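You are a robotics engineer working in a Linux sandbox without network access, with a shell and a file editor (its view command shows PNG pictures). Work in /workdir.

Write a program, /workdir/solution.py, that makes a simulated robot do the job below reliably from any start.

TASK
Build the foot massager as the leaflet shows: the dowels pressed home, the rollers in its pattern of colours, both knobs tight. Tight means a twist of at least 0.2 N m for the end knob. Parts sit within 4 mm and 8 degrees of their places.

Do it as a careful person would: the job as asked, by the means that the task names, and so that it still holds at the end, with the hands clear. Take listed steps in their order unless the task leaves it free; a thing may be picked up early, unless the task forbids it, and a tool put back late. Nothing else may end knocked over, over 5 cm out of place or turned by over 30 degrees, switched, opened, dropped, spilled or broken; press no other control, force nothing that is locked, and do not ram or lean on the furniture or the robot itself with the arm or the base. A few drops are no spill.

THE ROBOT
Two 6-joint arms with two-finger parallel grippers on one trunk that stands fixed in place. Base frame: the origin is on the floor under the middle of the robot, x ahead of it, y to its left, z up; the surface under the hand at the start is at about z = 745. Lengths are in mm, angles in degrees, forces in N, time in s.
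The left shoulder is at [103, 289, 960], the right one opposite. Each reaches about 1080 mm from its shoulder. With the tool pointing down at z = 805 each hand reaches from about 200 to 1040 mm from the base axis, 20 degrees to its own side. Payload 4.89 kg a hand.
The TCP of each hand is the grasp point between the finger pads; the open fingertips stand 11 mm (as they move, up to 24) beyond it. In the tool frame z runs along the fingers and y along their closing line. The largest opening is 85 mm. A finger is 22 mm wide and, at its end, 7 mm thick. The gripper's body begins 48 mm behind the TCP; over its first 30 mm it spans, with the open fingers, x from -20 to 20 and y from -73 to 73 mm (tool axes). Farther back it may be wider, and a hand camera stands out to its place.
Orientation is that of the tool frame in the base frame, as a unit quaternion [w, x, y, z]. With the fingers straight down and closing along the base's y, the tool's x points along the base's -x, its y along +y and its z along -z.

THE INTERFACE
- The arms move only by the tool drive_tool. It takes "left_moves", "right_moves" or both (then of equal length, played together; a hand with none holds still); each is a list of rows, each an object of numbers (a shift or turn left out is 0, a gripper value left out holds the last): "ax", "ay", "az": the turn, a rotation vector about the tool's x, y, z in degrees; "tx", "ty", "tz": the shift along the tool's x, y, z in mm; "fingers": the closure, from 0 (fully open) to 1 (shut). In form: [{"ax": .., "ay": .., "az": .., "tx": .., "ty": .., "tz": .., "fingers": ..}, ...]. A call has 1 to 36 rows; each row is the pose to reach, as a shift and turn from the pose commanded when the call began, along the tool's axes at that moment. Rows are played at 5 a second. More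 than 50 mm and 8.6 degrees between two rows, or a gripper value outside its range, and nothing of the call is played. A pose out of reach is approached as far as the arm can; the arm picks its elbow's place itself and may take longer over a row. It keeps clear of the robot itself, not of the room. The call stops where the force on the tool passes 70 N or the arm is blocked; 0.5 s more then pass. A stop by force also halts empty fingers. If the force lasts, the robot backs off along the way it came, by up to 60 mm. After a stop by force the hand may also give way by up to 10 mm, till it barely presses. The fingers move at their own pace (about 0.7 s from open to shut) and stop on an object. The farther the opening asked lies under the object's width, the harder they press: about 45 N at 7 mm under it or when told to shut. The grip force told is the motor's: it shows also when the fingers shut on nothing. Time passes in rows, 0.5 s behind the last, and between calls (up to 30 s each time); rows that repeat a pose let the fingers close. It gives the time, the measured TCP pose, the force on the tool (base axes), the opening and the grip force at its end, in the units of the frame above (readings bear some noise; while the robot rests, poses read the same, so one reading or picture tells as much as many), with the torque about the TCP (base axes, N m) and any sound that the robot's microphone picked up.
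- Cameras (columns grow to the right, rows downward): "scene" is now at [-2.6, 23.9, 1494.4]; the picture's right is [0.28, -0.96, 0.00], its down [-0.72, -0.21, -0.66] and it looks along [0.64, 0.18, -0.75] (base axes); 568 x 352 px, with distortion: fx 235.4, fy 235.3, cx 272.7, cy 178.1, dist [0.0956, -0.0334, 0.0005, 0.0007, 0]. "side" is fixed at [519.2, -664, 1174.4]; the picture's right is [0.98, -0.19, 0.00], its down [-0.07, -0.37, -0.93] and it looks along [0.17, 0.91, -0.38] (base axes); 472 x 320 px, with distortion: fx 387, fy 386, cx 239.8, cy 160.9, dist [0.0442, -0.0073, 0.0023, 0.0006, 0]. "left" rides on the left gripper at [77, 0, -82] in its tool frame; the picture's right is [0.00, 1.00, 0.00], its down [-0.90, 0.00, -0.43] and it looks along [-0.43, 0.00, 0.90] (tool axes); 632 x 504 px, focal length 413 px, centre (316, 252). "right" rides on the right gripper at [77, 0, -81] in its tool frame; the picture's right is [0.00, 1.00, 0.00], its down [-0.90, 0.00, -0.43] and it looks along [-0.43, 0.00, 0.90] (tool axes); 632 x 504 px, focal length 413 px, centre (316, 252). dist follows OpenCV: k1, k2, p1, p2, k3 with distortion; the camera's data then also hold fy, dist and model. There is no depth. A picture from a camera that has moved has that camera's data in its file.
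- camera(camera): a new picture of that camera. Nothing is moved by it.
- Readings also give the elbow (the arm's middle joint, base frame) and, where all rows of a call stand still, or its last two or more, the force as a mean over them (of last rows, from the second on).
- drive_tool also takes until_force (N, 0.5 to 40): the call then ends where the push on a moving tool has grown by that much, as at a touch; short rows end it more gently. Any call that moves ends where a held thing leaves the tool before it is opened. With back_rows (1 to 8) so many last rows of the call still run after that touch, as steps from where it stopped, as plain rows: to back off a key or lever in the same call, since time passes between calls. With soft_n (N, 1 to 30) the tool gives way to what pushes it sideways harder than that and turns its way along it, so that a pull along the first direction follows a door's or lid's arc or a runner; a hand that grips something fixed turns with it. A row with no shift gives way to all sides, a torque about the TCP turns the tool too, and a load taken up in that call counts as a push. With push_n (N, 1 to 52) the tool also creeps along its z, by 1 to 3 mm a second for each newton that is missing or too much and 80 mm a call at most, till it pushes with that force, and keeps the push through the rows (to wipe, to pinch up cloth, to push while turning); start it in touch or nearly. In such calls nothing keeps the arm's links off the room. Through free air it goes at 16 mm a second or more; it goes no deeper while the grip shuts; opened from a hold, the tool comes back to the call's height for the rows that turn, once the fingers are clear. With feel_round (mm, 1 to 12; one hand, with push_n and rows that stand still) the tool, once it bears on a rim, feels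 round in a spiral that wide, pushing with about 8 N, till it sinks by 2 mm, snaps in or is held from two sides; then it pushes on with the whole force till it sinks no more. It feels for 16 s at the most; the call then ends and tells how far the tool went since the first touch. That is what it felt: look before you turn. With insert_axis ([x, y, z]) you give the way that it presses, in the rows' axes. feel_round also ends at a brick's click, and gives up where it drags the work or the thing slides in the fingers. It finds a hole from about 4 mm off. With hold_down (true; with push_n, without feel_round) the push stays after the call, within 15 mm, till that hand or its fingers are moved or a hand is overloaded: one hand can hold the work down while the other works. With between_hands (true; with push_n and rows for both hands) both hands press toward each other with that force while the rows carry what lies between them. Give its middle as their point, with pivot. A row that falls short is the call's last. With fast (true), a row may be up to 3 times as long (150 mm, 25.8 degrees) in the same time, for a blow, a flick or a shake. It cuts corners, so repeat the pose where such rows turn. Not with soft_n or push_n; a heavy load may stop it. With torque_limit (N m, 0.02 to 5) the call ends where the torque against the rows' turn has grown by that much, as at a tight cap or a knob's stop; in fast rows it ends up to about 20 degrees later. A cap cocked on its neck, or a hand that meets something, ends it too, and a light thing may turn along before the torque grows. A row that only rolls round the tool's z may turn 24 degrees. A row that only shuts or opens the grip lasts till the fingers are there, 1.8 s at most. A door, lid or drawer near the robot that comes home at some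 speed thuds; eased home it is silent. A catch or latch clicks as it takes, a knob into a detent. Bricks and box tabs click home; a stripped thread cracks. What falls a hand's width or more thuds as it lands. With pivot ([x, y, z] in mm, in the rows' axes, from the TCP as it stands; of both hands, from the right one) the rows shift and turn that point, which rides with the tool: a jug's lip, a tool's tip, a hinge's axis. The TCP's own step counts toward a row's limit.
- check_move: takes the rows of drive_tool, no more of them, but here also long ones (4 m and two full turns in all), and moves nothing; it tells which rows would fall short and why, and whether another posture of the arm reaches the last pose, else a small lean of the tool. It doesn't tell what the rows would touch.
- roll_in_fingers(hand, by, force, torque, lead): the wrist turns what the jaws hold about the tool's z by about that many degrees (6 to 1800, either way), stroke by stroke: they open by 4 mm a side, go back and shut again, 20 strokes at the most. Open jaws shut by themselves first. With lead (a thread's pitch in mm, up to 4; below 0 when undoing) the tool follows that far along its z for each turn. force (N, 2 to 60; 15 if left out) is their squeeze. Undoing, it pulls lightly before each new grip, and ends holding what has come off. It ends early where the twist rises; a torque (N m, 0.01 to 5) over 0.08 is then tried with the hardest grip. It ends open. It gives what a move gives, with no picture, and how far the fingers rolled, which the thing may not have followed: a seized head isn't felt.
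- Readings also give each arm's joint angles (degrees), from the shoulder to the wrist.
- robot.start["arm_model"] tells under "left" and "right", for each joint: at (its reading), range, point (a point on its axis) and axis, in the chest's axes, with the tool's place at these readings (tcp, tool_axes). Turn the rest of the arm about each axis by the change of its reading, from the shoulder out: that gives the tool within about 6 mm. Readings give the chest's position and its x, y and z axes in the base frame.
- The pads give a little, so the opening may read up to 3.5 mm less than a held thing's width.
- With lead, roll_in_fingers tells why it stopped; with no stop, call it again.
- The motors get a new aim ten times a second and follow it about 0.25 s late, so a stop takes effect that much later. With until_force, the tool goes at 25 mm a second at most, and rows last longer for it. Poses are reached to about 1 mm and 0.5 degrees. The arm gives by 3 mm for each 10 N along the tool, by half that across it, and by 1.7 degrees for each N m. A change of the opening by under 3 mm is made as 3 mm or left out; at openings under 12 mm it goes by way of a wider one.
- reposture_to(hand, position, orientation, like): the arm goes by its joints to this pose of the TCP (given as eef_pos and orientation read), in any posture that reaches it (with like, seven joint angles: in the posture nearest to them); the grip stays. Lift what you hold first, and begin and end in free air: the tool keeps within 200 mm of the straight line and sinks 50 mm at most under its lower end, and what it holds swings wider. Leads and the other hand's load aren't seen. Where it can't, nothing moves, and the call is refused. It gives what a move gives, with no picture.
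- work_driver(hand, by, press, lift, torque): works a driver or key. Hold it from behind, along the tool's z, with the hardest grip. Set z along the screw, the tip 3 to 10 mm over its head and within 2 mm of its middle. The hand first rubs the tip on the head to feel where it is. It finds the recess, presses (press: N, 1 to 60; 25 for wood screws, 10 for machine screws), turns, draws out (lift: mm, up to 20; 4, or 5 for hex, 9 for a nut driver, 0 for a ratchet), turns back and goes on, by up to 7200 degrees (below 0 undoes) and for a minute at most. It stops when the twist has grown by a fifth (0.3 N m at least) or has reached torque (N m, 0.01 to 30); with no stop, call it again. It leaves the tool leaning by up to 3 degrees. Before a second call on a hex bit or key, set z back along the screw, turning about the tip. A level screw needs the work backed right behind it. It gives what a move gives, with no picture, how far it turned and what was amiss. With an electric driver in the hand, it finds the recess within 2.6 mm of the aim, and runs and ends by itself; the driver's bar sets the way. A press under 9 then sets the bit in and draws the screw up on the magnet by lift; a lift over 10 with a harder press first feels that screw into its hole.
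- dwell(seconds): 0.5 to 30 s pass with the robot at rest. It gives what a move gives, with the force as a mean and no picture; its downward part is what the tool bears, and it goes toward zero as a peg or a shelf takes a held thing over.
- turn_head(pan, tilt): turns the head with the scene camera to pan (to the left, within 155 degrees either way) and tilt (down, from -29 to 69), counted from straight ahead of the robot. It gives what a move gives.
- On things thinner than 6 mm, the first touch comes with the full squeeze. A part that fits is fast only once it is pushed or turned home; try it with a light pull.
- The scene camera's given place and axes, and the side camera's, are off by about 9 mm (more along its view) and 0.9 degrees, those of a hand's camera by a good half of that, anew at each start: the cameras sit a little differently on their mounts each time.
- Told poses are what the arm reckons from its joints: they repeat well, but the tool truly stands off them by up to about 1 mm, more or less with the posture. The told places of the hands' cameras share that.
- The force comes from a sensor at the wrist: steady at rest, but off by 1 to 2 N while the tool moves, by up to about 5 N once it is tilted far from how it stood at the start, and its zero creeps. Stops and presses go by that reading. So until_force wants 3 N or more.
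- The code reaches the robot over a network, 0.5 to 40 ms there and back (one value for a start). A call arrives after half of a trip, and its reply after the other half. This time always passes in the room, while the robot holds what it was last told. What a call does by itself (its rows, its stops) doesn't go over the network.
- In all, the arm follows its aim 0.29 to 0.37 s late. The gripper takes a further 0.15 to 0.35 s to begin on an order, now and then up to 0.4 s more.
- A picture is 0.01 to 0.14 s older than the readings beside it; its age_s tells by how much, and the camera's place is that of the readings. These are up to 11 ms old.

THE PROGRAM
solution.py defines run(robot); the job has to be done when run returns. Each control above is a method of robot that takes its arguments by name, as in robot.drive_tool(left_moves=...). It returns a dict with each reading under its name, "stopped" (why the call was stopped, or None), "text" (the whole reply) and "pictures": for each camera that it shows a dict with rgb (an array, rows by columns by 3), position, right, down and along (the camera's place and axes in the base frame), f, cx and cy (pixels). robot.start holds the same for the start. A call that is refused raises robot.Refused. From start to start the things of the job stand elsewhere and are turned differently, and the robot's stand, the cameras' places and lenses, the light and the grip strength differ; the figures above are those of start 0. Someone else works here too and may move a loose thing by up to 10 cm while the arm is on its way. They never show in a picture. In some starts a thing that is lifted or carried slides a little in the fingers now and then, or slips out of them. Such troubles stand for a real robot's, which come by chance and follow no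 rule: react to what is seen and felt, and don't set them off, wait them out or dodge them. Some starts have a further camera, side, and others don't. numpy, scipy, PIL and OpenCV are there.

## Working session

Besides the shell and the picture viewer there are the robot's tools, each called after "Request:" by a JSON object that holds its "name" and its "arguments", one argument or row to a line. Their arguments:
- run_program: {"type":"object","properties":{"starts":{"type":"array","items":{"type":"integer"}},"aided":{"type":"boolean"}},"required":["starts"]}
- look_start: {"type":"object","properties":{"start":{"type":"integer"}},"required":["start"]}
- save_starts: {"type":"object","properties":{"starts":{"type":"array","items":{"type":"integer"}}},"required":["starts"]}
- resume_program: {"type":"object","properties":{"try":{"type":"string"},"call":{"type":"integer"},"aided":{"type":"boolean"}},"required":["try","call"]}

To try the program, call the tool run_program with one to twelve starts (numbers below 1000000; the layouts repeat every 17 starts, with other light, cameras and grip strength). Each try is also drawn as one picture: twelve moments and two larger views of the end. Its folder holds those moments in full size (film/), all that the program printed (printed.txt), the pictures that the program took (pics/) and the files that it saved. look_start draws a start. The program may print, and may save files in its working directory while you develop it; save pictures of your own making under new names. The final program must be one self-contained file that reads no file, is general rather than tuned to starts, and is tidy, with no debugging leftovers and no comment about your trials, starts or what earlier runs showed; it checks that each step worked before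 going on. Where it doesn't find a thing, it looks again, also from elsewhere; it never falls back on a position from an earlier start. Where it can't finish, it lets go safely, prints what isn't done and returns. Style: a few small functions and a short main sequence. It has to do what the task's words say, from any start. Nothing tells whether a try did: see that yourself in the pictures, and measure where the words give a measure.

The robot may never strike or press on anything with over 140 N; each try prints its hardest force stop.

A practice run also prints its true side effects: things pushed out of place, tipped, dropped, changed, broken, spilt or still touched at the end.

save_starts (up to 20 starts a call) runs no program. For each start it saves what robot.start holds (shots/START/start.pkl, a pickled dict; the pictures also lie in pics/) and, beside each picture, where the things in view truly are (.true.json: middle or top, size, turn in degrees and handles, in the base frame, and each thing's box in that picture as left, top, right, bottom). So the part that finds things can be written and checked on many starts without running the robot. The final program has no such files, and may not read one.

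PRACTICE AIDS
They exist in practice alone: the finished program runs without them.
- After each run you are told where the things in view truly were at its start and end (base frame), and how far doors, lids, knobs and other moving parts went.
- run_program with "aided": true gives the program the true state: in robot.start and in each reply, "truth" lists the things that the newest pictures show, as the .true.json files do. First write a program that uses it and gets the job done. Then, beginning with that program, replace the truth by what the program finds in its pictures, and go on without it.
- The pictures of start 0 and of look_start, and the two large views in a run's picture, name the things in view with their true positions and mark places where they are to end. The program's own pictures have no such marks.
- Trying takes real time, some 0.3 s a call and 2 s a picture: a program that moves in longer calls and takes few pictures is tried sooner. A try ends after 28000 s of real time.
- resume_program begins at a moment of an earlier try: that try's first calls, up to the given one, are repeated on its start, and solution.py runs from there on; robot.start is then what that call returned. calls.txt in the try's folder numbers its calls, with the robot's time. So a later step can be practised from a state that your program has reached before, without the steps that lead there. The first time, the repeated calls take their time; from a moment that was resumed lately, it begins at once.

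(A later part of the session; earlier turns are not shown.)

```bash
cd /workdir; cat mk.sh; wc -l src/*; cat src/a_head.py src/d_arm.py
```

```text
#!/bin/sh
# mk.sh [extra files]: builds solution.py
cd /workdir && cat src/*.py "$@" > solution.py && python3 -c "import ast;ast.parse(open('/workdir/solution.py').read())" && wc -l solution.py
   87 src/a_head.py
  119 src/b_vision.py
  225 src/c_parts.py
  187 src/d_arm.py
  139 src/e_bench.py
  266 src/f_job.py
 1023 total
"""Builds the foot massager: dowels, rollers in the leaflet's pattern, side rail, knobs.

Lengths are in mm, angles in degrees, forces in N. A pose is a 4 x 4 matrix; that of a part
has its origin in the middle of the underside, with z up.
"""
import math
from collections import namedtuple
from copy import copy
from itertools import islice, product

import cv2
import numpy as np
from scipy.optimize import least_squares
from scipy.spatial.transform import Rotation

UP = np.array([0., 0., 1.])
TABLE = 745.
DOWELS, RODS = (27, -27), (81, -81)                     # along the frame, left one first
BASE_TOP, SHOULDER, DOWEL_TOP, ROD_TOP = 16, 138, 150, 164      # above the table
PITCH = 1.25
STUDDED_LAYERS = [('brown', 'red'), ('red', 'brown')] * 2
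RIBBED_LAYERS = [('ribbed', 'ribbed')] * 3


class Setback(Exception):
    """A step went wrong in a way that a fresh look and another attempt may put right."""


# ---------------------------------------------------------------- geometry

def wrap(angle):
    return (angle + 180) % 360 - 180


def heading(angle):
    return np.array([math.cos(math.radians(angle)), math.sin(math.radians(angle)), 0.])


def azimuth(vector):
    return math.degrees(math.atan2(vector[1], vector[0]))


def pose(place=(0, 0, 0), turn=(0, 0, 0)):
    """The pose at a place, turned by a rotation vector."""
    matrix = np.eye(4)
    matrix[:3, :3], matrix[:3, 3] = cv2.Rodrigues(np.radians(np.array(turn, float)))[0], place
    return matrix


def change_of(matrix):
    """The shift and the rotation vector of a pose."""
    return np.r_[matrix[:3, 3], Rotation.from_matrix(matrix[:3, :3]).as_rotvec(degrees=True)]


def inverse(matrix):
    return np.linalg.inv(matrix)


def carry(matrix, points):
    return np.asarray(points) @ matrix[:3, :3].T + matrix[:3, 3]


def place_of(matrix):
    return matrix[:3, 3].copy()


def yaw_of(matrix):
    return azimuth(matrix[:3, 0])


def circle(radius, z, x=0):
    return np.array([radius * heading(a) + [x, 0, z] for a in range(0, 360, 10)])


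def cylinder(radius, bottom, top, x=0):
    return np.vstack([circle(radius, bottom, x), circle(radius, top, x)])


def slab(length, width, radius, z):
    corner = np.array([radius * heading(a) + [length / 2 - radius, width / 2 - radius, z] for a in (0, 30, 60, 90)])
    return np.vstack([corner * [i, j, 1] for i, j in product((1, -1), repeat=2)])


def box(*spans):
    return np.array(list(product(*spans)), float)


# ---------------------------------------------------------------- the arms

def tool_pose(place, yaw, tilt):
    """Fingers down, the camera behind them as seen along yaw; a tilt below 0 points them ahead."""
    return pose(place, UP * yaw) @ pose(turn=(0, 180 + tilt, 0))


def yaw_and_tilt(tool):
    yaw = azimuth(tool[:3, 1]) - 90
    return yaw, -math.degrees(math.asin(np.clip(tool[:3, 2] @ heading(yaw), -1, 1)))


def raised(matrix, by):
    return pose(UP * by) @ matrix


def fingertip(gap):
    """How far the fingertips stand beyond the TCP."""
    return np.interp(gap, (12, 40, 68, 85), (24, 22.5, 17, 11))


def grip_on(part, tilt):
    """The pose of an upright part in a tool that holds it with that tilt."""
    angle = math.radians(tilt)
    height = max(part.grip_height, 2.5 + part.pad * math.cos(angle) + 11 * abs(math.sin(angle)))
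    return inverse(tool_pose(UP * height, 0, tilt) @ pose(UP * (part.pad - fingertip(part.width))))


def viewpoint(point, yaw, tilt, height):
    """The tool pose at a height from which the camera sees a point well clear of the fingers."""
    tool = tool_pose(UP * height, yaw, tilt)
    camera, ray = carry(tool, (77, 0, -82)), tool[:3, :3] @ (-.233, 0, .972)
    return pose(point - camera - ray * (point[2] - camera[2]) / ray[2]) @ tool


def hand_spheres(gap):
    """The gripper, its camera and the wrist as spheres in the tool frame: x, y, z, radius."""
    tip, half = fingertip(gap), gap / 2
    finger = [(half + 4.5, tip - 5, 5), (half + 7, tip - 16, 7), (half + 7, tip - 28, 7),
              (half + 13, tip - 38, 10), (half + 21, tip - 49, 12)]
    return np.array([(x * (12 - radius / 2), side * y, z, radius) for y, z, radius in finger
                     for x in (-.65, .65) for side in (1, -1)]
                    + [(0, y, -68, 21) for y in (-42, -21, 0, 21, 42)] + [(0, y, -88, 21) for y in (-50, 50)]
                    + [(-40, y, z, 18) for y in (-15, 15) for z in (-98, -112)] + [(55, 0, -110, 18), (81, 0, -100, 26)]
                    + [(0, 0, -108, 32), (0, 0, -135, 40), (0, 0, -180, 45), (0, 0, -242, 62)])


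class Arm:
    def __init__(self, robot, side):
        self.robot, self.side, self.sign = robot, side, 1 if side == 'left' else -1
        self.base = np.add(robot.start['arm_model'][side]['point'][0], robot.start['chest position'])
        self.mount = pose()
        self.held = self.grip = self.tilt = None
        self.heard = ''
        self.read(robot.start)

    def read(self, reply):
        self.tool = pose(reply[self.side + '_eef_pos'])
        self.tool[:3, :3] = Rotation.from_quat(np.roll(reply[self.side + '_orientation'], -1)).as_matrix()
        self.gap = reply[self.side + '_finger_gap']
        self.force, self.moment = np.array(reply[self.side + '_force']), np.array(reply[self.side + '_moment'])
        self.stopped = reply.get('stopped')
        self.heard += str(reply.get('heard') or '')

    def posture(self, tools):
        """For tool poses: the end of the forearm, its distance from the shoulder, and the wrist's roll."""
        along, wrist = tools[..., :3, 2], tools[..., :3, 3] - 242 * tools[..., :3, 2] - self.base
        swing = np.arctan2(wrist[..., 1], wrist[..., 0]) + self.sign * np.arcsin(
            134 / np.maximum(np.hypot(wrist[..., 0], wrist[..., 1]), 134))
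        across = np.stack([-np.sin(swing), np.cos(swing), 0 * swing], -1)
        link = np.cross(along, across)
        link /= np.linalg.norm(link, axis=-1, keepdims=True)
        forearm = wrist - 100 * link + self.sign * 134 * across
        roll = np.degrees(np.arctan2((link * tools[..., :3, 1]).sum(-1), -(link * tools[..., :3, 0]).sum(-1)))
        return self.base + forearm, np.linalg.norm(forearm, axis=-1), roll

    def path(self, goal, step):
        """Poses on the straight way to a goal, turning the way that the wrist allows."""
        start, end = place_of(self.tool), place_of(goal)
        (yaw, tilt), (end_yaw, end_tilt) = yaw_and_tilt(self.tool), yaw_and_tilt(goal)
        forearm, _, roll = self.posture(np.array([self.tool, goal]))
        turn = roll[0] - roll[1] + wrap(azimuth(forearm[1] - self.base) - azimuth(forearm[0] - self.base))
        turn += wrap(end_yaw - yaw - turn)
        rows = math.ceil(max(np.linalg.norm(end - start) / step, math.hypot(turn, end_tilt - tilt) / 7.5, 1))
        poses = [tool_pose(start + (end - start) * t, yaw + turn * t, tilt + (end_tilt - tilt) * t)
                 for t in np.arange(1, rows) / rows]
        for tool in poses:
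            while self.posture(tool)[1] > 808:
                tool[:3, 3] -= heading(azimuth(place_of(tool) - self.base))
        return poses + [goal]

    def drive(self, rows, **options):
        self.read(self.robot.drive_tool(**{self.side + '_moves': rows}, **options))

    def move(self, goal, gap=None, step=40, **options):
        """Goes straight to a pose. With until_force, it tells whether it touched something on the way."""
        for _ in range(4):
            poses = self.path(goal, step)
            rows = [dict(zip(('tx', 'ty', 'tz', 'ax', 'ay', 'az'), change_of(shift).tolist()))
                    for shift in inverse(self.tool) @ poses[:35]]
            if gap is not None:
                rows[0]['fingers'] = 1 - gap / 85
            self.drive(rows + rows[-1:], **options)
            self.check_hold()
            arrived = len(poses) == len(rows) and np.linalg.norm(place_of(self.tool) - place_of(goal)) < 4
            if 'until_force' in options and len(poses) == len(rows):
                return bool(self.stopped) or not arrived
            if self.stopped:
                break
            if arrived:
                return False
        raise Setback(f'the {self.side} arm did not get where it should: {self.stopped}')

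    def rise(self, height):
        if self.tool[2, 3] < height - 3:
            self.move(raised(self.tool, height - self.tool[2, 3]))

    def safe_height(self):
        """The TCP height at which the hand and its load pass over everything on the table."""
        return TABLE + (335 if self.held and self.held.kind == 'dowel' else 240)

    def travel(self, goal, gap=None):
        """Goes up, across and down to a pose."""
        self.rise(self.safe_height())
        self.move(raised(goal, max(0, self.safe_height() - goal[2, 3])), gap)
        if goal[2, 3] < self.safe_height():
            self.move(goal)

    def open(self, gap):
        self.held = None
        self.drive([{'fingers': 1 - gap / 85}] * 2)

    def shut(self):
        self.drive([{'fingers': 1.}] * 2)

    def check_hold(self):
        if self.held and self.gap < self.held.width - 6:
            kind, self.held = self.held.kind, None
            raise Setback(f'a {kind} part slipped out of the fingers')

    def load(self):
        """The pose of the held part."""
        return self.tool @ self.grip

    def spheres(self):
        """The hand and what it holds, as spheres in the tool frame."""
        if not self.held:
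            return hand_spheres(85)
        load = [[*point, self.held.width / 2] for point in carry(self.grip, self.held.spine())]
        return np.vstack([hand_spheres(self.gap), load])

    def bring(self, goal, **options):
        """Moves the held part to a pose."""
        return self.move(goal @ inverse(self.grip), **options)

    def line_up(self, goal):
        """Brings the held part to a pose, then corrects what the arm missed."""
        for _ in range(4):
            self.bring(goal)
            if abs(carry(self.load() - goal, self.held.spine()))[:, :2].max() < .4:
                break

    def look(self):
        data = self.robot.camera(camera=self.side)['pictures'][self.side]
        tip, half, margin = fingertip(self.gap), self.gap / 2, 1.5 if self.mount[:3, 3].any() else 8
        fingers = [box((-11 - margin, 11 + margin), (side * (half - margin), side * (half + width + margin)),
                       (tip - back + margin, tip - 60))
                   for side in (1, -1) for width, back in ((8, 0), (14, 6), (34, 33), (45, 55))]
        picture = Picture(data, self.mount, self.tool).without(carry(self.tool, body) for body in fingers)
        if self.held:
            self.measure_grip(picture)
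            return picture.without([carry(self.load(), self.held.body(2))])
        return picture

    def measure_grip(self, picture):
        """Finds how the held part sits in the fingers. A slide that is within the picture's error counts half."""
        middle = pose(UP * self.held.grip_height)
        outlines = [(body - place_of(middle), cue) for body, cue in self.held.in_hand]
        found, share = locate([(picture, outlines)], self.load() @ middle, (3, 1, 3, .3, 3, .3), (24, 12, 6, 3))
        change = change_of(inverse(self.load() @ middle) @ found)
        say('  grip', self.held.kind, round(share, 2), change.round(1))  # DEV
        if math.hypot(*change[::2]) < 4:
            change[::2] /= 2
        if share > .5:
            self.grip = self.grip @ middle @ pose(change[:3], change[3:]) @ inverse(middle)
```

```bash
cd /workdir; cat src/e_bench.py src/f_job.py devlog.py
```

```text
# ---------------------------------------------------------------- the workplace

Choice = namedtuple('Choice', 'cost tool')
TILTS = (0, -7, 7, -14, 14, -21, 21, -28, 28, -35)


class Bench:
    """The table, the loose parts on it, and the massager as far as it is built."""

    def __init__(self, robot):
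        self.robot = robot
        self.arms = [Arm(robot, 'left'), Arm(robot, 'right')]
        self.working = self.frame = self.strangers = None
        self.parts, self.fitted, self.surveys = [], [], 0
        scene = Picture(robot.start['pictures']['scene'])
        self.table = find_table([scene], np.arange(-80, 80, 2)) @ pose((0, -25, 0))
        self.middle = kit_middle(scene, self.table)

    # What is where.

    def on_frame(self, part):
        """A fitted part, whose pose is kept relative to the frame, where it now is."""
        return Part(part.kind, self.frame.pose @ part.pose)

    def posts(self, ignoring=None):
        things = [part for part in self.parts if part is not ignoring] + [self.on_frame(part) for part in self.fitted]
        posts = [post for part in things + [self.frame] for post in part.posts()]
        rods = [[*carry(self.frame.pose, (x, 0, 0))[:2], 6, TABLE + ROD_TOP] for x in RODS]
        return np.vstack([posts, rods, self.strangers])

    def frame_bodies(self, fitted=()):
        """What stands on the frame and hides things behind it."""
        return ([carry(self.frame.pose, cylinder(9, BASE_TOP, ROD_TOP, x)) for x in RODS]
                + [carry(self.frame.pose @ part.pose, part.body(2)) for part in fitted])

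    def measure_frame(self, pictures, added=()):
        """Sets the frame's pose right by its base, its bare pegs and its rail, if they are seen there."""
        fitted = self.fitted + list(added)
        pegs = [(6, part.place[0], 0, DOWEL_TOP) for part in fitted if part.kind == 'dowel']
        pegs += [(radius, x, bottom, top) for x in RODS for radius, bottom, top in ((6, 0, SHOULDER), (4, SHOULDER, ROD_TOP))]
        above = [(carry(part.pose, body), cue) for part in fitted if part.kind == 'rail' for body, cue in part.on_frame]
        for radius, x, bottom, top in pegs:
            covered = max([bottom, BASE_TOP] + [part.place[2] + part.height for part in fitted
                                                if part.kind != 'dowel' and abs(part.place[0] - x) < part.length / 2])
            if covered < top - 5:
                above.append((peg(radius, covered - 1, top, radius / 4, x), ANY))
        views = [(picture.without(self.frame_bodies(fitted)), self.frame.outlines) for picture in pictures]
        views += [(picture, above) for picture in pictures]
        guess = pose([*self.frame.place[:2], TABLE], UP * yaw_of(self.frame.pose))
        found, share = locate(views, guess, (5, 5, .7, 0, 0, 3), (12, 6, 3, 2))
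        say('  frame', round(share, 2), show(inverse(guess) @ found)[[0, 1, 2, 5]], 'truth', true_frame(found))  # DEV
        if share > .5:
            self.frame.pose = found
        return share > .5

    def costs(self, arm, tools, spheres, posts=np.zeros((0, 4))):
        """How awkward each tool pose is when come at from above; infinite out of reach or in collision."""
        tools = np.array(tools)
        forearm, stretch, roll = arm.posture(tools)
        centres = np.concatenate([spheres[:, :3] @ tools[:, :3, :3].swapaxes(1, 2) + tools[:, None, :3, 3],
                                  forearm[:, None]], 1)
        radii = np.r_[spheres[:, 3], 70]
        wall = -carry(inverse(self.table), centres)[..., 1] - radii
        posts = posts[np.linalg.norm(posts[:, :2] - tools[:, :2, 3].mean(0), axis=1) < 220]
        aside = np.linalg.norm(centres[:, :, None, :2] - posts[:, :2], axis=-1) - posts[:, 2]
        apart = np.hypot(np.maximum(aside, 0), np.maximum(centres[..., 2:] - posts[:, 3], 0)) - radii[:, None]
        room = np.minimum(wall.min(1), apart.min((1, 2), initial=99))
        possible = (room > 1) & (stretch < 806) & (stretch > 260) & (abs(roll) < 165)
        cost = 2 * np.maximum(12 - room, 0) + .3 * np.maximum(stretch - 770, 0) + .02 * abs(roll)
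        return np.where(possible, cost, np.inf)

    def best_pose(self, arm, part, tilt, where, view_height, posts):
        """The best way to hold a part at a pose with that tilt, turned as its shape allows."""
        yaws = yaw_of(where) + np.arange(0, 360, 180 if part.length > part.width else 15)
        tools = np.array([pose(place_of(where), UP * yaw) for yaw in yaws]) @ inverse(grip_on(part, tilt))
        above = [raised(tool, view_height - tool[2, 3]) for tool in tools]
        spheres = hand_spheres(part.width + 14)
        cost = self.costs(arm, tools, spheres, posts) + self.costs(arm, above, spheres)
        return Choice(cost.min() + abs(tilt) / 2, tools[cost.argmin()])

    # Looking.

    def use(self, arm):
        """Gets the other arm out of the way."""
        for idle in self.arms:
            if idle is not arm and self.working in (idle, None):
                self.park(idle)
        self.working = arm
        return arm

    def park(self, arm):
        yaws = yaw_of(self.table) + arm.sign * np.arange(30, -61, -10)
        tools = [tool_pose(arm.base + 340 * heading(yaw) + 140 * UP, yaw, 0) for yaw in yaws]
        arm.travel(tools[np.argmin(self.costs(arm, tools, arm.spheres()) + np.arange(len(tools)))])

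    def view(self, arm, point, yaw, height=TABLE + 335):
        """A picture of a point from high above, as near to looking along yaw as the arm can."""
        ways = list(product(range(-60, 61, 15), range(0, -36, -7), (0, 60, 120)))
        tools = [viewpoint(point - short * heading(yaw + turn), yaw + turn, tilt, height) for turn, tilt, short in ways]
        cost = self.costs(arm, tools, arm.spheres()) + abs(np.array(ways)) @ (.4, 1, .5)
        if np.isfinite(cost.min()):
            self.use(arm).travel(tools[cost.argmin()], None if arm.held else 85)
            return arm.look()

    def sweep(self):
        """Each arm's pictures of its half of the kit; they are taken from elsewhere each time."""
        turn, shift = ((0, 0), (25, 40), (-25, -40), (45, -20), (-45, 20))[self.surveys % 5]
        self.surveys += 1
        views = {}
        for arm in self.arms:
            spots = [(depth, min(self.middle + arm.sign * along + shift, -130), 0)
                     for depth, alongs in ((110, (390, 190, -10)), (330, (-10, 190, 390))) for along in alongs]
            taken = [self.view(arm, spot, yaw_of(self.table) + turn) for spot in carry(self.table, spots)]
            views[arm] = [picture for picture in taken if picture]
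        return views

    def survey(self):
        """Finds the frame and all loose parts anew; the first time also the cameras' mounts and the table's edges."""
        views = self.sweep()
        pictures = sum(views.values(), [])
        if self.strangers is None:
            planks = list(islice(Survey(pictures, self.table, self.middle).candidates('frame', [], .6), 2))
            for arm in self.arms:
                arm.mount = calibrate(views[arm], planks)
                for picture in views[arm]:
                    picture.pose = picture.told @ arm.mount
            self.table = find_table(pictures, yaw_of(self.table) + np.arange(-2, 2.1, .5))
        planks = Survey(pictures, self.table, self.middle).planks()
        if len(planks) < 2 - any(part.kind == 'rail' for part in self.fitted):
            raise Setback('the frame and the rail were not both found')
        self.frame = planks[0]
        if math.cos(math.radians(yaw_of(self.frame.pose) - yaw_of(self.table) - 90)) < 0:
            self.frame.pose = self.frame.pose @ pose(turn=UP * 180)
        self.measure_frame([picture for picture in pictures if picture.at(picture.shown, [self.frame.place]).all()])
        self.map = Survey([picture.without(self.frame_bodies()) for picture in pictures], self.table, self.middle)
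        self.parts = planks[1:] + self.map.loose_parts(planks)
        self.strangers = self.map.strangers([self.frame] + self.parts)




# ---------------------------------------------------------------- the job

STEPS = ([Part('dowel', pose((x, 0, DOWEL_TOP - 143))) for x in DOWELS]
         + [Part(kind, pose((x, 0, BASE_TOP + 30 * n))) for n, layer in enumerate(STUDDED_LAYERS) for kind, x in zip(layer, DOWELS)]
         + [Part(kind, pose((x, 0, BASE_TOP + 40 * n))) for n, layer in enumerate(RIBBED_LAYERS) for kind, x in zip(layer, RODS)]
         + [Part('rail', pose(UP * SHOULDER))] + [Part('knob', pose((x, 0, SHOULDER + 16))) for x in RODS])

# The heights of a part's underside where it first meets the frame, and where it is surely on its way.
ENTRY = {'dowel': (BASE_TOP, BASE_TOP - 3.5), 'red': (DOWEL_TOP, DOWEL_TOP - 10), 'brown': (DOWEL_TOP, DOWEL_TOP - 10),
         'ribbed': (ROD_TOP, SHOULDER - 10), 'rail': (ROD_TOP, SHOULDER + 4), 'knob': (ROD_TOP, ROD_TOP + 4)}
FEEL = {'dowel': (1.5, 14), 'knob': (2, 5), 'rail': (2, 10), 'red': (5, 9), 'brown': (5, 9), 'ribbed': (4, 10)}
NUDGES = [(0, 0, 0)] + [2 * heading(angle) for angle in (0, 180, 60, 240, 120, 300)]


def best_take(bench, arm, part, tilt):
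    return bench.best_pose(arm, part, tilt, part.pose, TABLE + 240, bench.posts(ignoring=part))


def best_put(bench, arm, step, tilt):
    """The best way to hold a part on the frame, as far down its peg as the hand has room."""
    if step.kind == 'knob' and tilt:
        return Choice(np.inf, None)
    goal, posts = bench.on_frame(step), bench.posts()
    heights = np.arange(0, max(ENTRY[step.kind][1] - step.place[2] - 8, 1), 10)
    ways = [(bench.best_pose(arm, goal, tilt, raised(goal.pose, height), TABLE + 240, posts), height) for height in heights]
    return min((Choice(way.cost + height / 3, way.tool) for way, height in ways), key=cost_of)


def cost_of(choice):
    return choice[0]


def pick(bench, arm, part, tool):
    """Takes a loose part, after a close look at it."""
    say(' pick', part.kind, part.place, arm.side, np.round(yaw_and_tilt(tool)))  # DEV
    bench.use(arm).travel(raised(tool, 90), part.width + 16)
    before, picture = part.place, arm.look()
    ok = part.confirmed([picture], (16, 8, 4, 2))  # DEV
    say('  seen', round(part.share, 2), part.place - before, part.colour([picture]))  # DEV
    if not ok:
        raise Setback(f'a {part.kind} part was no longer in its place')
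    yaw, tilt = yaw_and_tilt(tool)
    if part.length > part.width:
        yaw += wrap(2 * (yaw_of(part.pose) - yaw)) / 2
    upright = pose(part.place, UP * yaw)
    if arm.move(upright @ inverse(grip_on(part, tilt)), until_force=6):
        raise Setback(f'the fingers met something on the way to a {part.kind} part')
    arm.shut()
    say('  gap', arm.gap, show(inverse(grip_on(part, tilt)) @ inverse(arm.tool) @ upright))  # DEV
    if abs(arm.gap - part.width) > 3:
        raise Setback(f'the fingers missed a {part.kind} part')
    bench.parts.remove(part)
    arm.held, arm.grip = part, inverse(arm.tool) @ upright
    arm.grip[1, 3] = grip_on(part, tilt)[1, 3]
    part.pose, arm.tilt = upright, round(tilt)
    arm.move(raised(arm.tool, 30), step=15)
    arm.rise(arm.safe_height())


def put_down(bench, arm, tool):
    """Stands the held part on the table."""
    part = arm.held
    arm.travel(raised(tool, 40))
    arm.move(raised(tool, -6), step=10, until_force=4)
    part.pose = pose([*place_of(arm.load())[:2], part.place[2]], UP * yaw_of(arm.load()))
    arm.open(part.width + 14)
    bench.parts.append(part)
    arm.rise(arm.safe_height())


def free_spots(bench, part):
    spots = grid(bench.table, np.arange(70, 380, 50), np.arange(bench.middle - 400, min(bench.middle + 400, -120), 50))
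    spots, posts = spots.reshape(-1, 3), bench.posts(ignoring=part)
    room = (np.linalg.norm(spots[:, None, :2] - posts[:, :2], axis=2) - posts[:, 2]).min(1)
    return [Part(part.kind, pose(spot, UP * yaw_of(part.pose))) for spot in spots[room > part.length / 2 + 25]]


def fetch(bench, step):
    """Gets a part for a step into a hand that can fit it, if need be by way of a free spot on the table."""
    for arm in bench.arms:
        if arm.held:
            return arm
    parts = [part for part in bench.parts if part.kind == step.kind]
    if not parts:
        raise Setback(f'no {step.kind} part was found')
    holds = list(product(bench.arms, TILTS))
    puts = {hold: best_put(bench, hold[0], step, hold[1]).cost + 5 * (hold[0] is not bench.working) for hold in holds}
    takes = {(part, hold): best_take(bench, hold[0], part, hold[1]) for part in parts for hold in holds}
    away = {part: np.linalg.norm(part.place - bench.frame.place) / 25 for part in parts}
    part, hold = min(takes, key=lambda way: takes[way].cost + puts[way[1]] + away[way[0]])
    say(' cost', np.round([takes[part, hold].cost, puts[hold]]))  # DEV
    if np.isfinite(takes[part, hold].cost + puts[hold]):
        pick(bench, hold[0], part, takes[part, hold].tool)
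        return hold[0]
    (part, (arm, tilt)), (fitter, fitter_tilt) = min(takes, key=lambda way: takes[way].cost), min(puts, key=puts.get)
    spots = [(best_take(bench, arm, spot, tilt).cost + best_take(bench, fitter, spot, fitter_tilt).cost
              + np.linalg.norm(spot.place - part.place) / 50, spot) for spot in free_spots(bench, part)]
    cost, spot = min(spots, key=cost_of, default=(np.inf, None))
    say(' relay', cost, takes[part, (arm, tilt)].cost, puts[fitter, fitter_tilt])  # DEV
    if part.kind == 'dowel' or np.isinf(cost + takes[part, (arm, tilt)].cost + puts[fitter, fitter_tilt]):
        raise Setback(f'no {step.kind} part could be reached')
    pick(bench, arm, part, takes[part, (arm, tilt)].tool)
    put_down(bench, arm, best_take(bench, arm, spot, tilt).tool)
    pick(bench, fitter, part, best_take(bench, fitter, part, fitter_tilt).tool)
    return fitter


def aim(bench, arm, step, tool):
    """Looks at the frame and the held part together; returns the pose at which to let the part go."""
    yaw, tilt = yaw_and_tilt(tool)
    goal = inverse(bench.frame.pose) @ tool @ grip_on(step, tilt)
    entry = carry(bench.frame.pose, [*step.place[:2], ENTRY[step.kind][0]])
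    aside = [heading(yaw + turn) * 75 for turn in (90, -90)] if step.kind == 'rail' else [0, 20 * heading(yaw)]
    views = [viewpoint(entry + shift, yaw, tilt, height) for height in (TABLE + 240, arm.safe_height()) for shift in aside]
    arm.travel(views[bench.costs(arm, views, arm.spheres(), bench.posts()).argmin()])
    if not bench.measure_frame([arm.look()]):
        raise Setback('the frame was no longer in its place')
    return bench.frame.pose @ goal


def set_on(bench, arm, step):
    """Lowers the held part into its hole or onto its pegs, feeling for the way in."""
    put = best_put(bench, bench.use(arm), step, arm.tilt)
    if np.isinf(put.cost):
        put_down(bench, arm, best_take(bench, arm, arm.held, arm.tilt).tool)
        raise Setback('the frame was out of reach')
    goal = aim(bench, arm, step, put.tool)
    entry, entered = (bench.frame.place[2] + height for height in ENTRY[step.kind])
    say(' put', np.round(yaw_and_tilt(put.tool)), 'at', place_of(goal))  # DEV
    arm.travel(raised(goal, entry + 15 - goal[2, 3]) @ inverse(arm.grip))
    for nudge in NUDGES:
        nudged = goal @ pose(nudge)
        arm.line_up(raised(nudged, entry + 4 - goal[2, 3]))
        a = place_of(inverse(goal) @ arm.load())  # DEV
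        touched = arm.bring(raised(nudged, -3), step=FEEL[step.kind][0], until_force=FEEL[step.kind][1])
        say('  try', nudge, a, touched, show(inverse(goal) @ arm.load()), 'z', round(arm.load()[2, 3] - bench.frame.place[2], 1), arm.force)  # DEV
        if arm.load()[2, 3] < entered:
            break
        arm.move(raised(arm.tool, entry + 4 - arm.load()[2, 3]))
    else:
        raise Setback(f'a {step.kind} part would not go on')
    if step.kind == 'knob':
        start_thread(arm)
    arm.open(step.width + 14)
    arm.rise(arm.safe_height())


def upright_hold(bench, step):
    """The arm that best reaches a fitted part from straight above, and its tool pose there."""
    ways = [(best_put(bench, arm, step, 0), arm) for arm in bench.arms]
    way, arm = min(ways, key=lambda way: way[0].cost + 5 * (way[1] is not bench.working))
    if np.isinf(way.cost):
        raise Setback(f'the {step.kind} was out of reach')
    return bench.use(arm), way.tool


def is_on(bench, step):
    """Looks whether the part of a step is on the frame."""
    top = bench.on_frame(step).place + UP * step.height
    views = (bench.view(arm, top, yaw_and_tilt(arm.tool)[0], TABLE + 240)
             for arm in sorted(bench.arms, key=lambda arm: arm is not bench.working))
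    picture = next(filter(None, views), None)
    if not picture or not bench.measure_frame([picture], [step]) and not bench.measure_frame([picture]):
        raise Setback('the frame was not seen in its place')
    spread = {'dowel': (1, 1, 2, 1, 1, 0), 'knob': (1, 1, 4, 0, 0, 0)}.get(step.kind, (1, 1, 1, 0, 0, 0))
    found, share = locate([(picture, step.on_frame)], bench.on_frame(step).pose, spread, (12, 6, 2) if step.kind == 'knob' else (4, 2))
    say('  on', round(share, 2), show(inverse(bench.on_frame(step).pose) @ found))  # DEV
    return share > .55


def press_home(bench, step):
    """Presses a dowel down with the shut fingertips."""
    arm, tool = upright_hold(bench, step)
    top = carry(bench.frame.pose, [*step.place[:2], DOWEL_TOP + fingertip(0)])
    tool = pose(top - place_of(tool)) @ tool
    arm.travel(raised(tool, 20), 0)
    arm.move(raised(tool, -5), step=3, until_force=5)
    say('  touch', place_of(arm.tool) - top, arm.force)  # DEV
    arm.drive([{}] * 8, push_n=50)
    proud = arm.tool[2, 3] - top[2]
    say('  press', place_of(arm.tool) - top, arm.force, arm.heard)  # DEV
    arm.rise(arm.safe_height())
    if proud > 2.3 and not any('snap' in hand.heard for hand in bench.arms):
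        raise Setback('a dowel did not go home')


def turn(arm, by, rate, **options):
    rows = math.ceil(abs(by) / rate)
    arm.drive([{'az': by * (n + 1) / rows} for n in range(rows)], **options)
    say('  turn', round(by), place_of(arm.tool), round(float(arm.posture(arm.tool)[2])), arm.force, arm.moment, arm.gap, bool(arm.stopped))  # DEV
    return bool(arm.stopped)


def start_thread(arm):
    turn(arm, 160 - arm.posture(arm.tool)[2], 15, push_n=4, torque_limit=.12)


def regrip(arm, place, roll):
    """Opens, rolls the wrist to an angle and grips the knob at a place again."""
    arm.open(40)
    turn(arm, roll - arm.posture(arm.tool)[2], 24)
    arm.move(tool_pose(place, yaw_and_tilt(arm.tool)[0], 0))
    arm.shut()


def tighten(bench, step):
    """Screws a knob down stroke by stroke. Pressing on it keeps the frame from turning along."""
    arm, tool = upright_hold(bench, step)
    arm.travel(raised(tool, 30), 40)
    arm.move(raised(tool, 6), until_force=5)
    for _ in range(10):
        regrip(arm, [*tool[:2, 3], max(arm.tool[2, 3], tool[2, 3])], -160)
        if turn(arm, 320, 9, push_n=10, torque_limit=.15):
            break
    regrip(arm, [*tool[:2, 3], max(arm.tool[2, 3], tool[2, 3])], 0)
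    arm.drive([{}] * 6, push_n=14)
    turn(arm, 40, 1.2, push_n=14, torque_limit=.33)
    arm.open(42)
    arm.rise(arm.safe_height())


def clear_hands(bench):
    for arm in bench.arms:
        if not arm.held and arm.gap < 75:
            arm.open(min(arm.gap + 12, 85))
        arm.rise(arm.safe_height())


def do_step(bench, step):
    """Fits a part and makes it fast. After a setback it takes stock of the table and tries again."""
    for arm in bench.arms:
        arm.heard = ''
    for attempt in range(6):
        try:
            if attempt:
                clear_hands(bench)
            if attempt or not bench.frame:
                bench.survey()
                say('  survey', dict(__import__('collections').Counter(p.kind for p in bench.parts)))  # DEV
            if not attempt or any(arm.held for arm in bench.arms) or not is_on(bench, step):
                set_on(bench, fetch(bench, step), step)
                if not is_on(bench, step):
                    raise Setback(f'a {step.kind} part did not stay in its place')
            if step.kind == 'dowel':
                press_home(bench, step)
            if step.kind == 'knob':
                tighten(bench, step)
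            bench.fitted.append(step)
            return True
        except Setback as setback:
            say('SETBACK', len(bench.robot.calls), setback)  # DEV
            if attempt == 2: break  # DEV
    return False


def run(robot):
    bench = Bench(robot)
    for step in STEPS:
        say('STEP', step.kind, step.place, 'call', len(robot.calls), 't', robot.t)  # DEV
        if not do_step(bench, step):
            print('Not done:', ', '.join(step.kind for step in STEPS[len(bench.fitted):]))
            break
    for arm in bench.arms:
        bench.park(arm)


# ---- dev logging
import pickle, time, traceback
LOG = open('log.txt', 'w')
def say(*a): print(*a, file=LOG, flush=True)
np.set_printoptions(suppress=True, precision=2, linewidth=250)
def show(T): return np.r_[T[:3, 3], Rotation.from_matrix(T[:3, :3]).as_rotvec(degrees=True)].round(1)
def true_frame(T):
    for t in REC.truth or []:
        if 'frame' in t['name']: return np.r_[T[:2, 3] - t['centre'][:2], wrap(2 * (yaw_of(T) - t['yaw'])) / 2].round(1)
class Recorder:
    def __init__(s, robot):
        s.r, s.start, s.Refused, s.calls, s.truth, s.t = robot, robot.start, robot.Refused, [], None, 0
    def __getattr__(s, name):
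        def call(**kw):
            o = getattr(s.r, name)(**kw); rec = dict(o); s.t = o.get('t', s.t)
            if o.get('truth'): s.truth = o['truth']
            if o.get('pictures'):
                rec['pictures'] = {k: dict(p, rgb=cv2.imencode('.png', p['rgb'], [cv2.IMWRITE_PNG_COMPRESSION, 1])[1]) for k, p in o['pictures'].items()}
            s.calls.append((name, kw, rec))
            if o.get('heard') or (o.get('stopped') and 'as much as was asked' not in o['stopped']): say('   !', len(s.calls), round(s.t), name, o.get('heard'), (o.get('stopped') or '')[:120])
            return o
        return call
real_run = run
def run(robot):
    global REC
    REC = Recorder(robot)
    try: real_run(REC)
    except Exception: say(traceback.format_exc()); print('CRASH')
    finally: pickle.dump((robot.start, REC.calls), open('calls.pkl', 'wb'))
```

```bash
cd /workdir; cat src/b_vision.py
```

```text
# ---------------------------------------------------------------- pictures

class Picture:
    """A camera picture with its pose and its colours relative to the green table top."""

    def __init__(self, data, mount=pose(), tool=None):
        self.data, self.tool = data, tool
        self.told = pose(data['position'])
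        self.told[:3, :3] = np.column_stack([data['right'], data['down'], data['along']])
        self.pose = self.told @ mount
        self.rgb = cv2.GaussianBlur(data['rgb'].astype('f4'), (0, 0), .8)
        red, green, blue = cv2.split(cv2.GaussianBlur(self.rgb, (0, 0), .9) + 3)
        warm, cold = np.log(red / green), np.log(blue / green)
        lit = (green > np.percentile(green, 30)) & (cold < .15)
        top = lit & (warm < np.percentile(warm[lit], 8) + .07)
        self.warm, self.cold = warm - np.median(warm[top]), cold - np.median(cold[top])
        self.light = green / np.median(green[top])
        around = cv2.morphologyEx(np.minimum(self.light, 1), cv2.MORPH_CLOSE, np.ones((61, 61)))
        self.table = ((self.warm < .11) & (self.cold < .2) & (self.light > .5 * around)).astype('f4')
        self.shown = np.ones_like(self.table)

    def pixels(self, points):
        """Where points given in the camera's own frame appear."""
        ray = points[..., :2] / np.maximum(points[..., 2:], 1)
        if 'dist' in self.data:
            square = np.minimum((ray ** 2).sum(-1, keepdims=True), 2.2)
            ray = ray * (1 + self.data['dist'][0] * square + self.data['dist'][1] * square ** 2)
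        return ray * self.data['f'] + [self.data['cx'] - .5, self.data['cy'] - .5]

    def project(self, points):
        return self.pixels(carry(inverse(self.pose), points))

    def at(self, layer, points):
        return sample(layer, self.project(points))

    def without(self, bodies):
        """The same picture, with what lies in line with some convex bodies marked as not shown."""
        masked = copy(self)
        masked.shown = self.shown.copy()
        for body in bodies:
            cv2.fillConvexPoly(masked.shown, cv2.convexHull(self.project(body).clip(-9000, 9000).astype('i4')), 0)
        return masked


def sample(layer, pixels, how=cv2.INTER_LINEAR):
    return cv2.remap(layer, np.atleast_2d(pixels).reshape(-1, pixels.shape[-2], 2).astype('f4'), None, how)


# An outline is a convex body with the mix of red, green and blue that is greater inside than around it.
BRIGHT, HOLE, DARK, WARM, ANY = (1, 0, 0), (-1, 0, 0), (0, -1, 0), (2, -2, 0), None
Edge = namedtuple('Edge', 'points normals pixels tried')


def trace(picture, in_camera, body, cue, reach):
    """Finds the edge of a body within some pixels of where it is expected."""
    corners = picture.pixels(carry(in_camera, body))
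    ring = cv2.convexHull(corners.astype('f4'), returnPoints=False)[:, 0]
    ring = np.r_[ring, ring[0]]
    way = np.r_[0, np.cumsum(np.linalg.norm(np.diff(corners[ring], axis=0), axis=1))]
    stops = np.linspace(0, way[-1], int(np.clip(way[-1] / 2.5, 16, 240)), endpoint=False)
    side = np.searchsorted(way, stops, 'right') - 1
    share = ((stops - way[side]) / np.diff(way)[side])[:, None]
    points = body[ring[side]] * (1 - share) + body[ring[side + 1]] * share
    normals = np.diff(corners[ring], axis=0)[side, ::-1] * [1, -1] / np.diff(way)[side, None]
    steps = np.arange(-reach - 1.5, reach + 1.6, .5)
    expected = picture.pixels(carry(in_camera, points))
    lines = expected[:, None] + normals[:, None] * steps[:, None]
    rgb = sample(picture.rgb, lines, cv2.INTER_CUBIC)
    fall = (rgb[:, :-4] - rgb[:, 4:]) / (rgb.mean((1, 2), keepdims=True) + 10)
    fall = fall @ cue if cue else np.linalg.norm(fall, axis=2) / 1.5
    low, mid, high = fall[:, :-2], fall[:, 1:-1], fall[:, 2:]
    peaks = mid * (mid > .08) * (mid >= low) * (mid >= high) * np.exp(-.5 * (steps[3:-3] / reach) ** 2)
    best = np.arange(len(stops)), peaks.argmax(1)
    offset = steps[3:-3][best[1]] + .25 * (low - high)[best] / np.minimum((low + high - 2 * mid)[best], -1e-6)
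    shown = sample(picture.shown, lines, cv2.INTER_NEAREST).all(1)
    good = shown & (peaks[best] > 0)
    return Edge(points[good], normals[good], (expected + normals * offset[:, None])[good], shown.sum())


def fit(views, placing, spread, reaches):
    """Fits unknowns of the given spread, so that the outlines of each (picture, outlines) meet its edges.

    placing(unknowns) gives the pose of each view's outlines in its camera.
    Returns the unknowns and, for each view and outline, how many edge points agree and how many were tried.
    """
    spread = np.array(spread, float)
    x = np.zeros(len(spread))

    def misses(x):
        return [[((picture.pixels(carry(placed, edge.points)) - edge.pixels) * edge.normals).sum(1) for edge in found]
                for (picture, _), placed, found in zip(views, placing(x * spread), edges)]

    def cost(x):
        miss = np.concatenate([part for view in misses(x) for part in view]) * 4 / reach
        return np.r_[np.sign(miss) * np.sqrt(np.log1p(miss ** 2)), 2 * x]

    for reach in reaches:
        edges = [[trace(picture, placed, body, cue, reach) for body, cue in outlines]
                 for (picture, outlines), placed in zip(views, placing(x * spread))]
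        x = least_squares(cost, x, method='lm', xtol=1e-4, ftol=1e-4).x
    return x * spread, [np.array([[(abs(miss) < 1.3).sum(), edge.tried] for miss, edge in zip(*view)])
                        for view in zip(misses(x), edges)]


def locate(views, guess, spread, reaches=(8, 4, 2)):
    """Refines a pose (spread: shift and turn in its own axes); also tells what share of its outlines is seen."""
    free = np.flatnonzero(spread)
    cameras = [inverse(picture.pose) for picture, _ in views]

    def moved(x):
        change = np.zeros(6)
        change[free] = x
        return guess @ pose(change[:3], change[3:])

    x, counts = fit(views, lambda x: cameras @ moved(x), np.array(spread)[free], reaches)
    agreed, tried = np.vstack(counts).sum(0)
    return moved(x), agreed / max(tried, 30)
```

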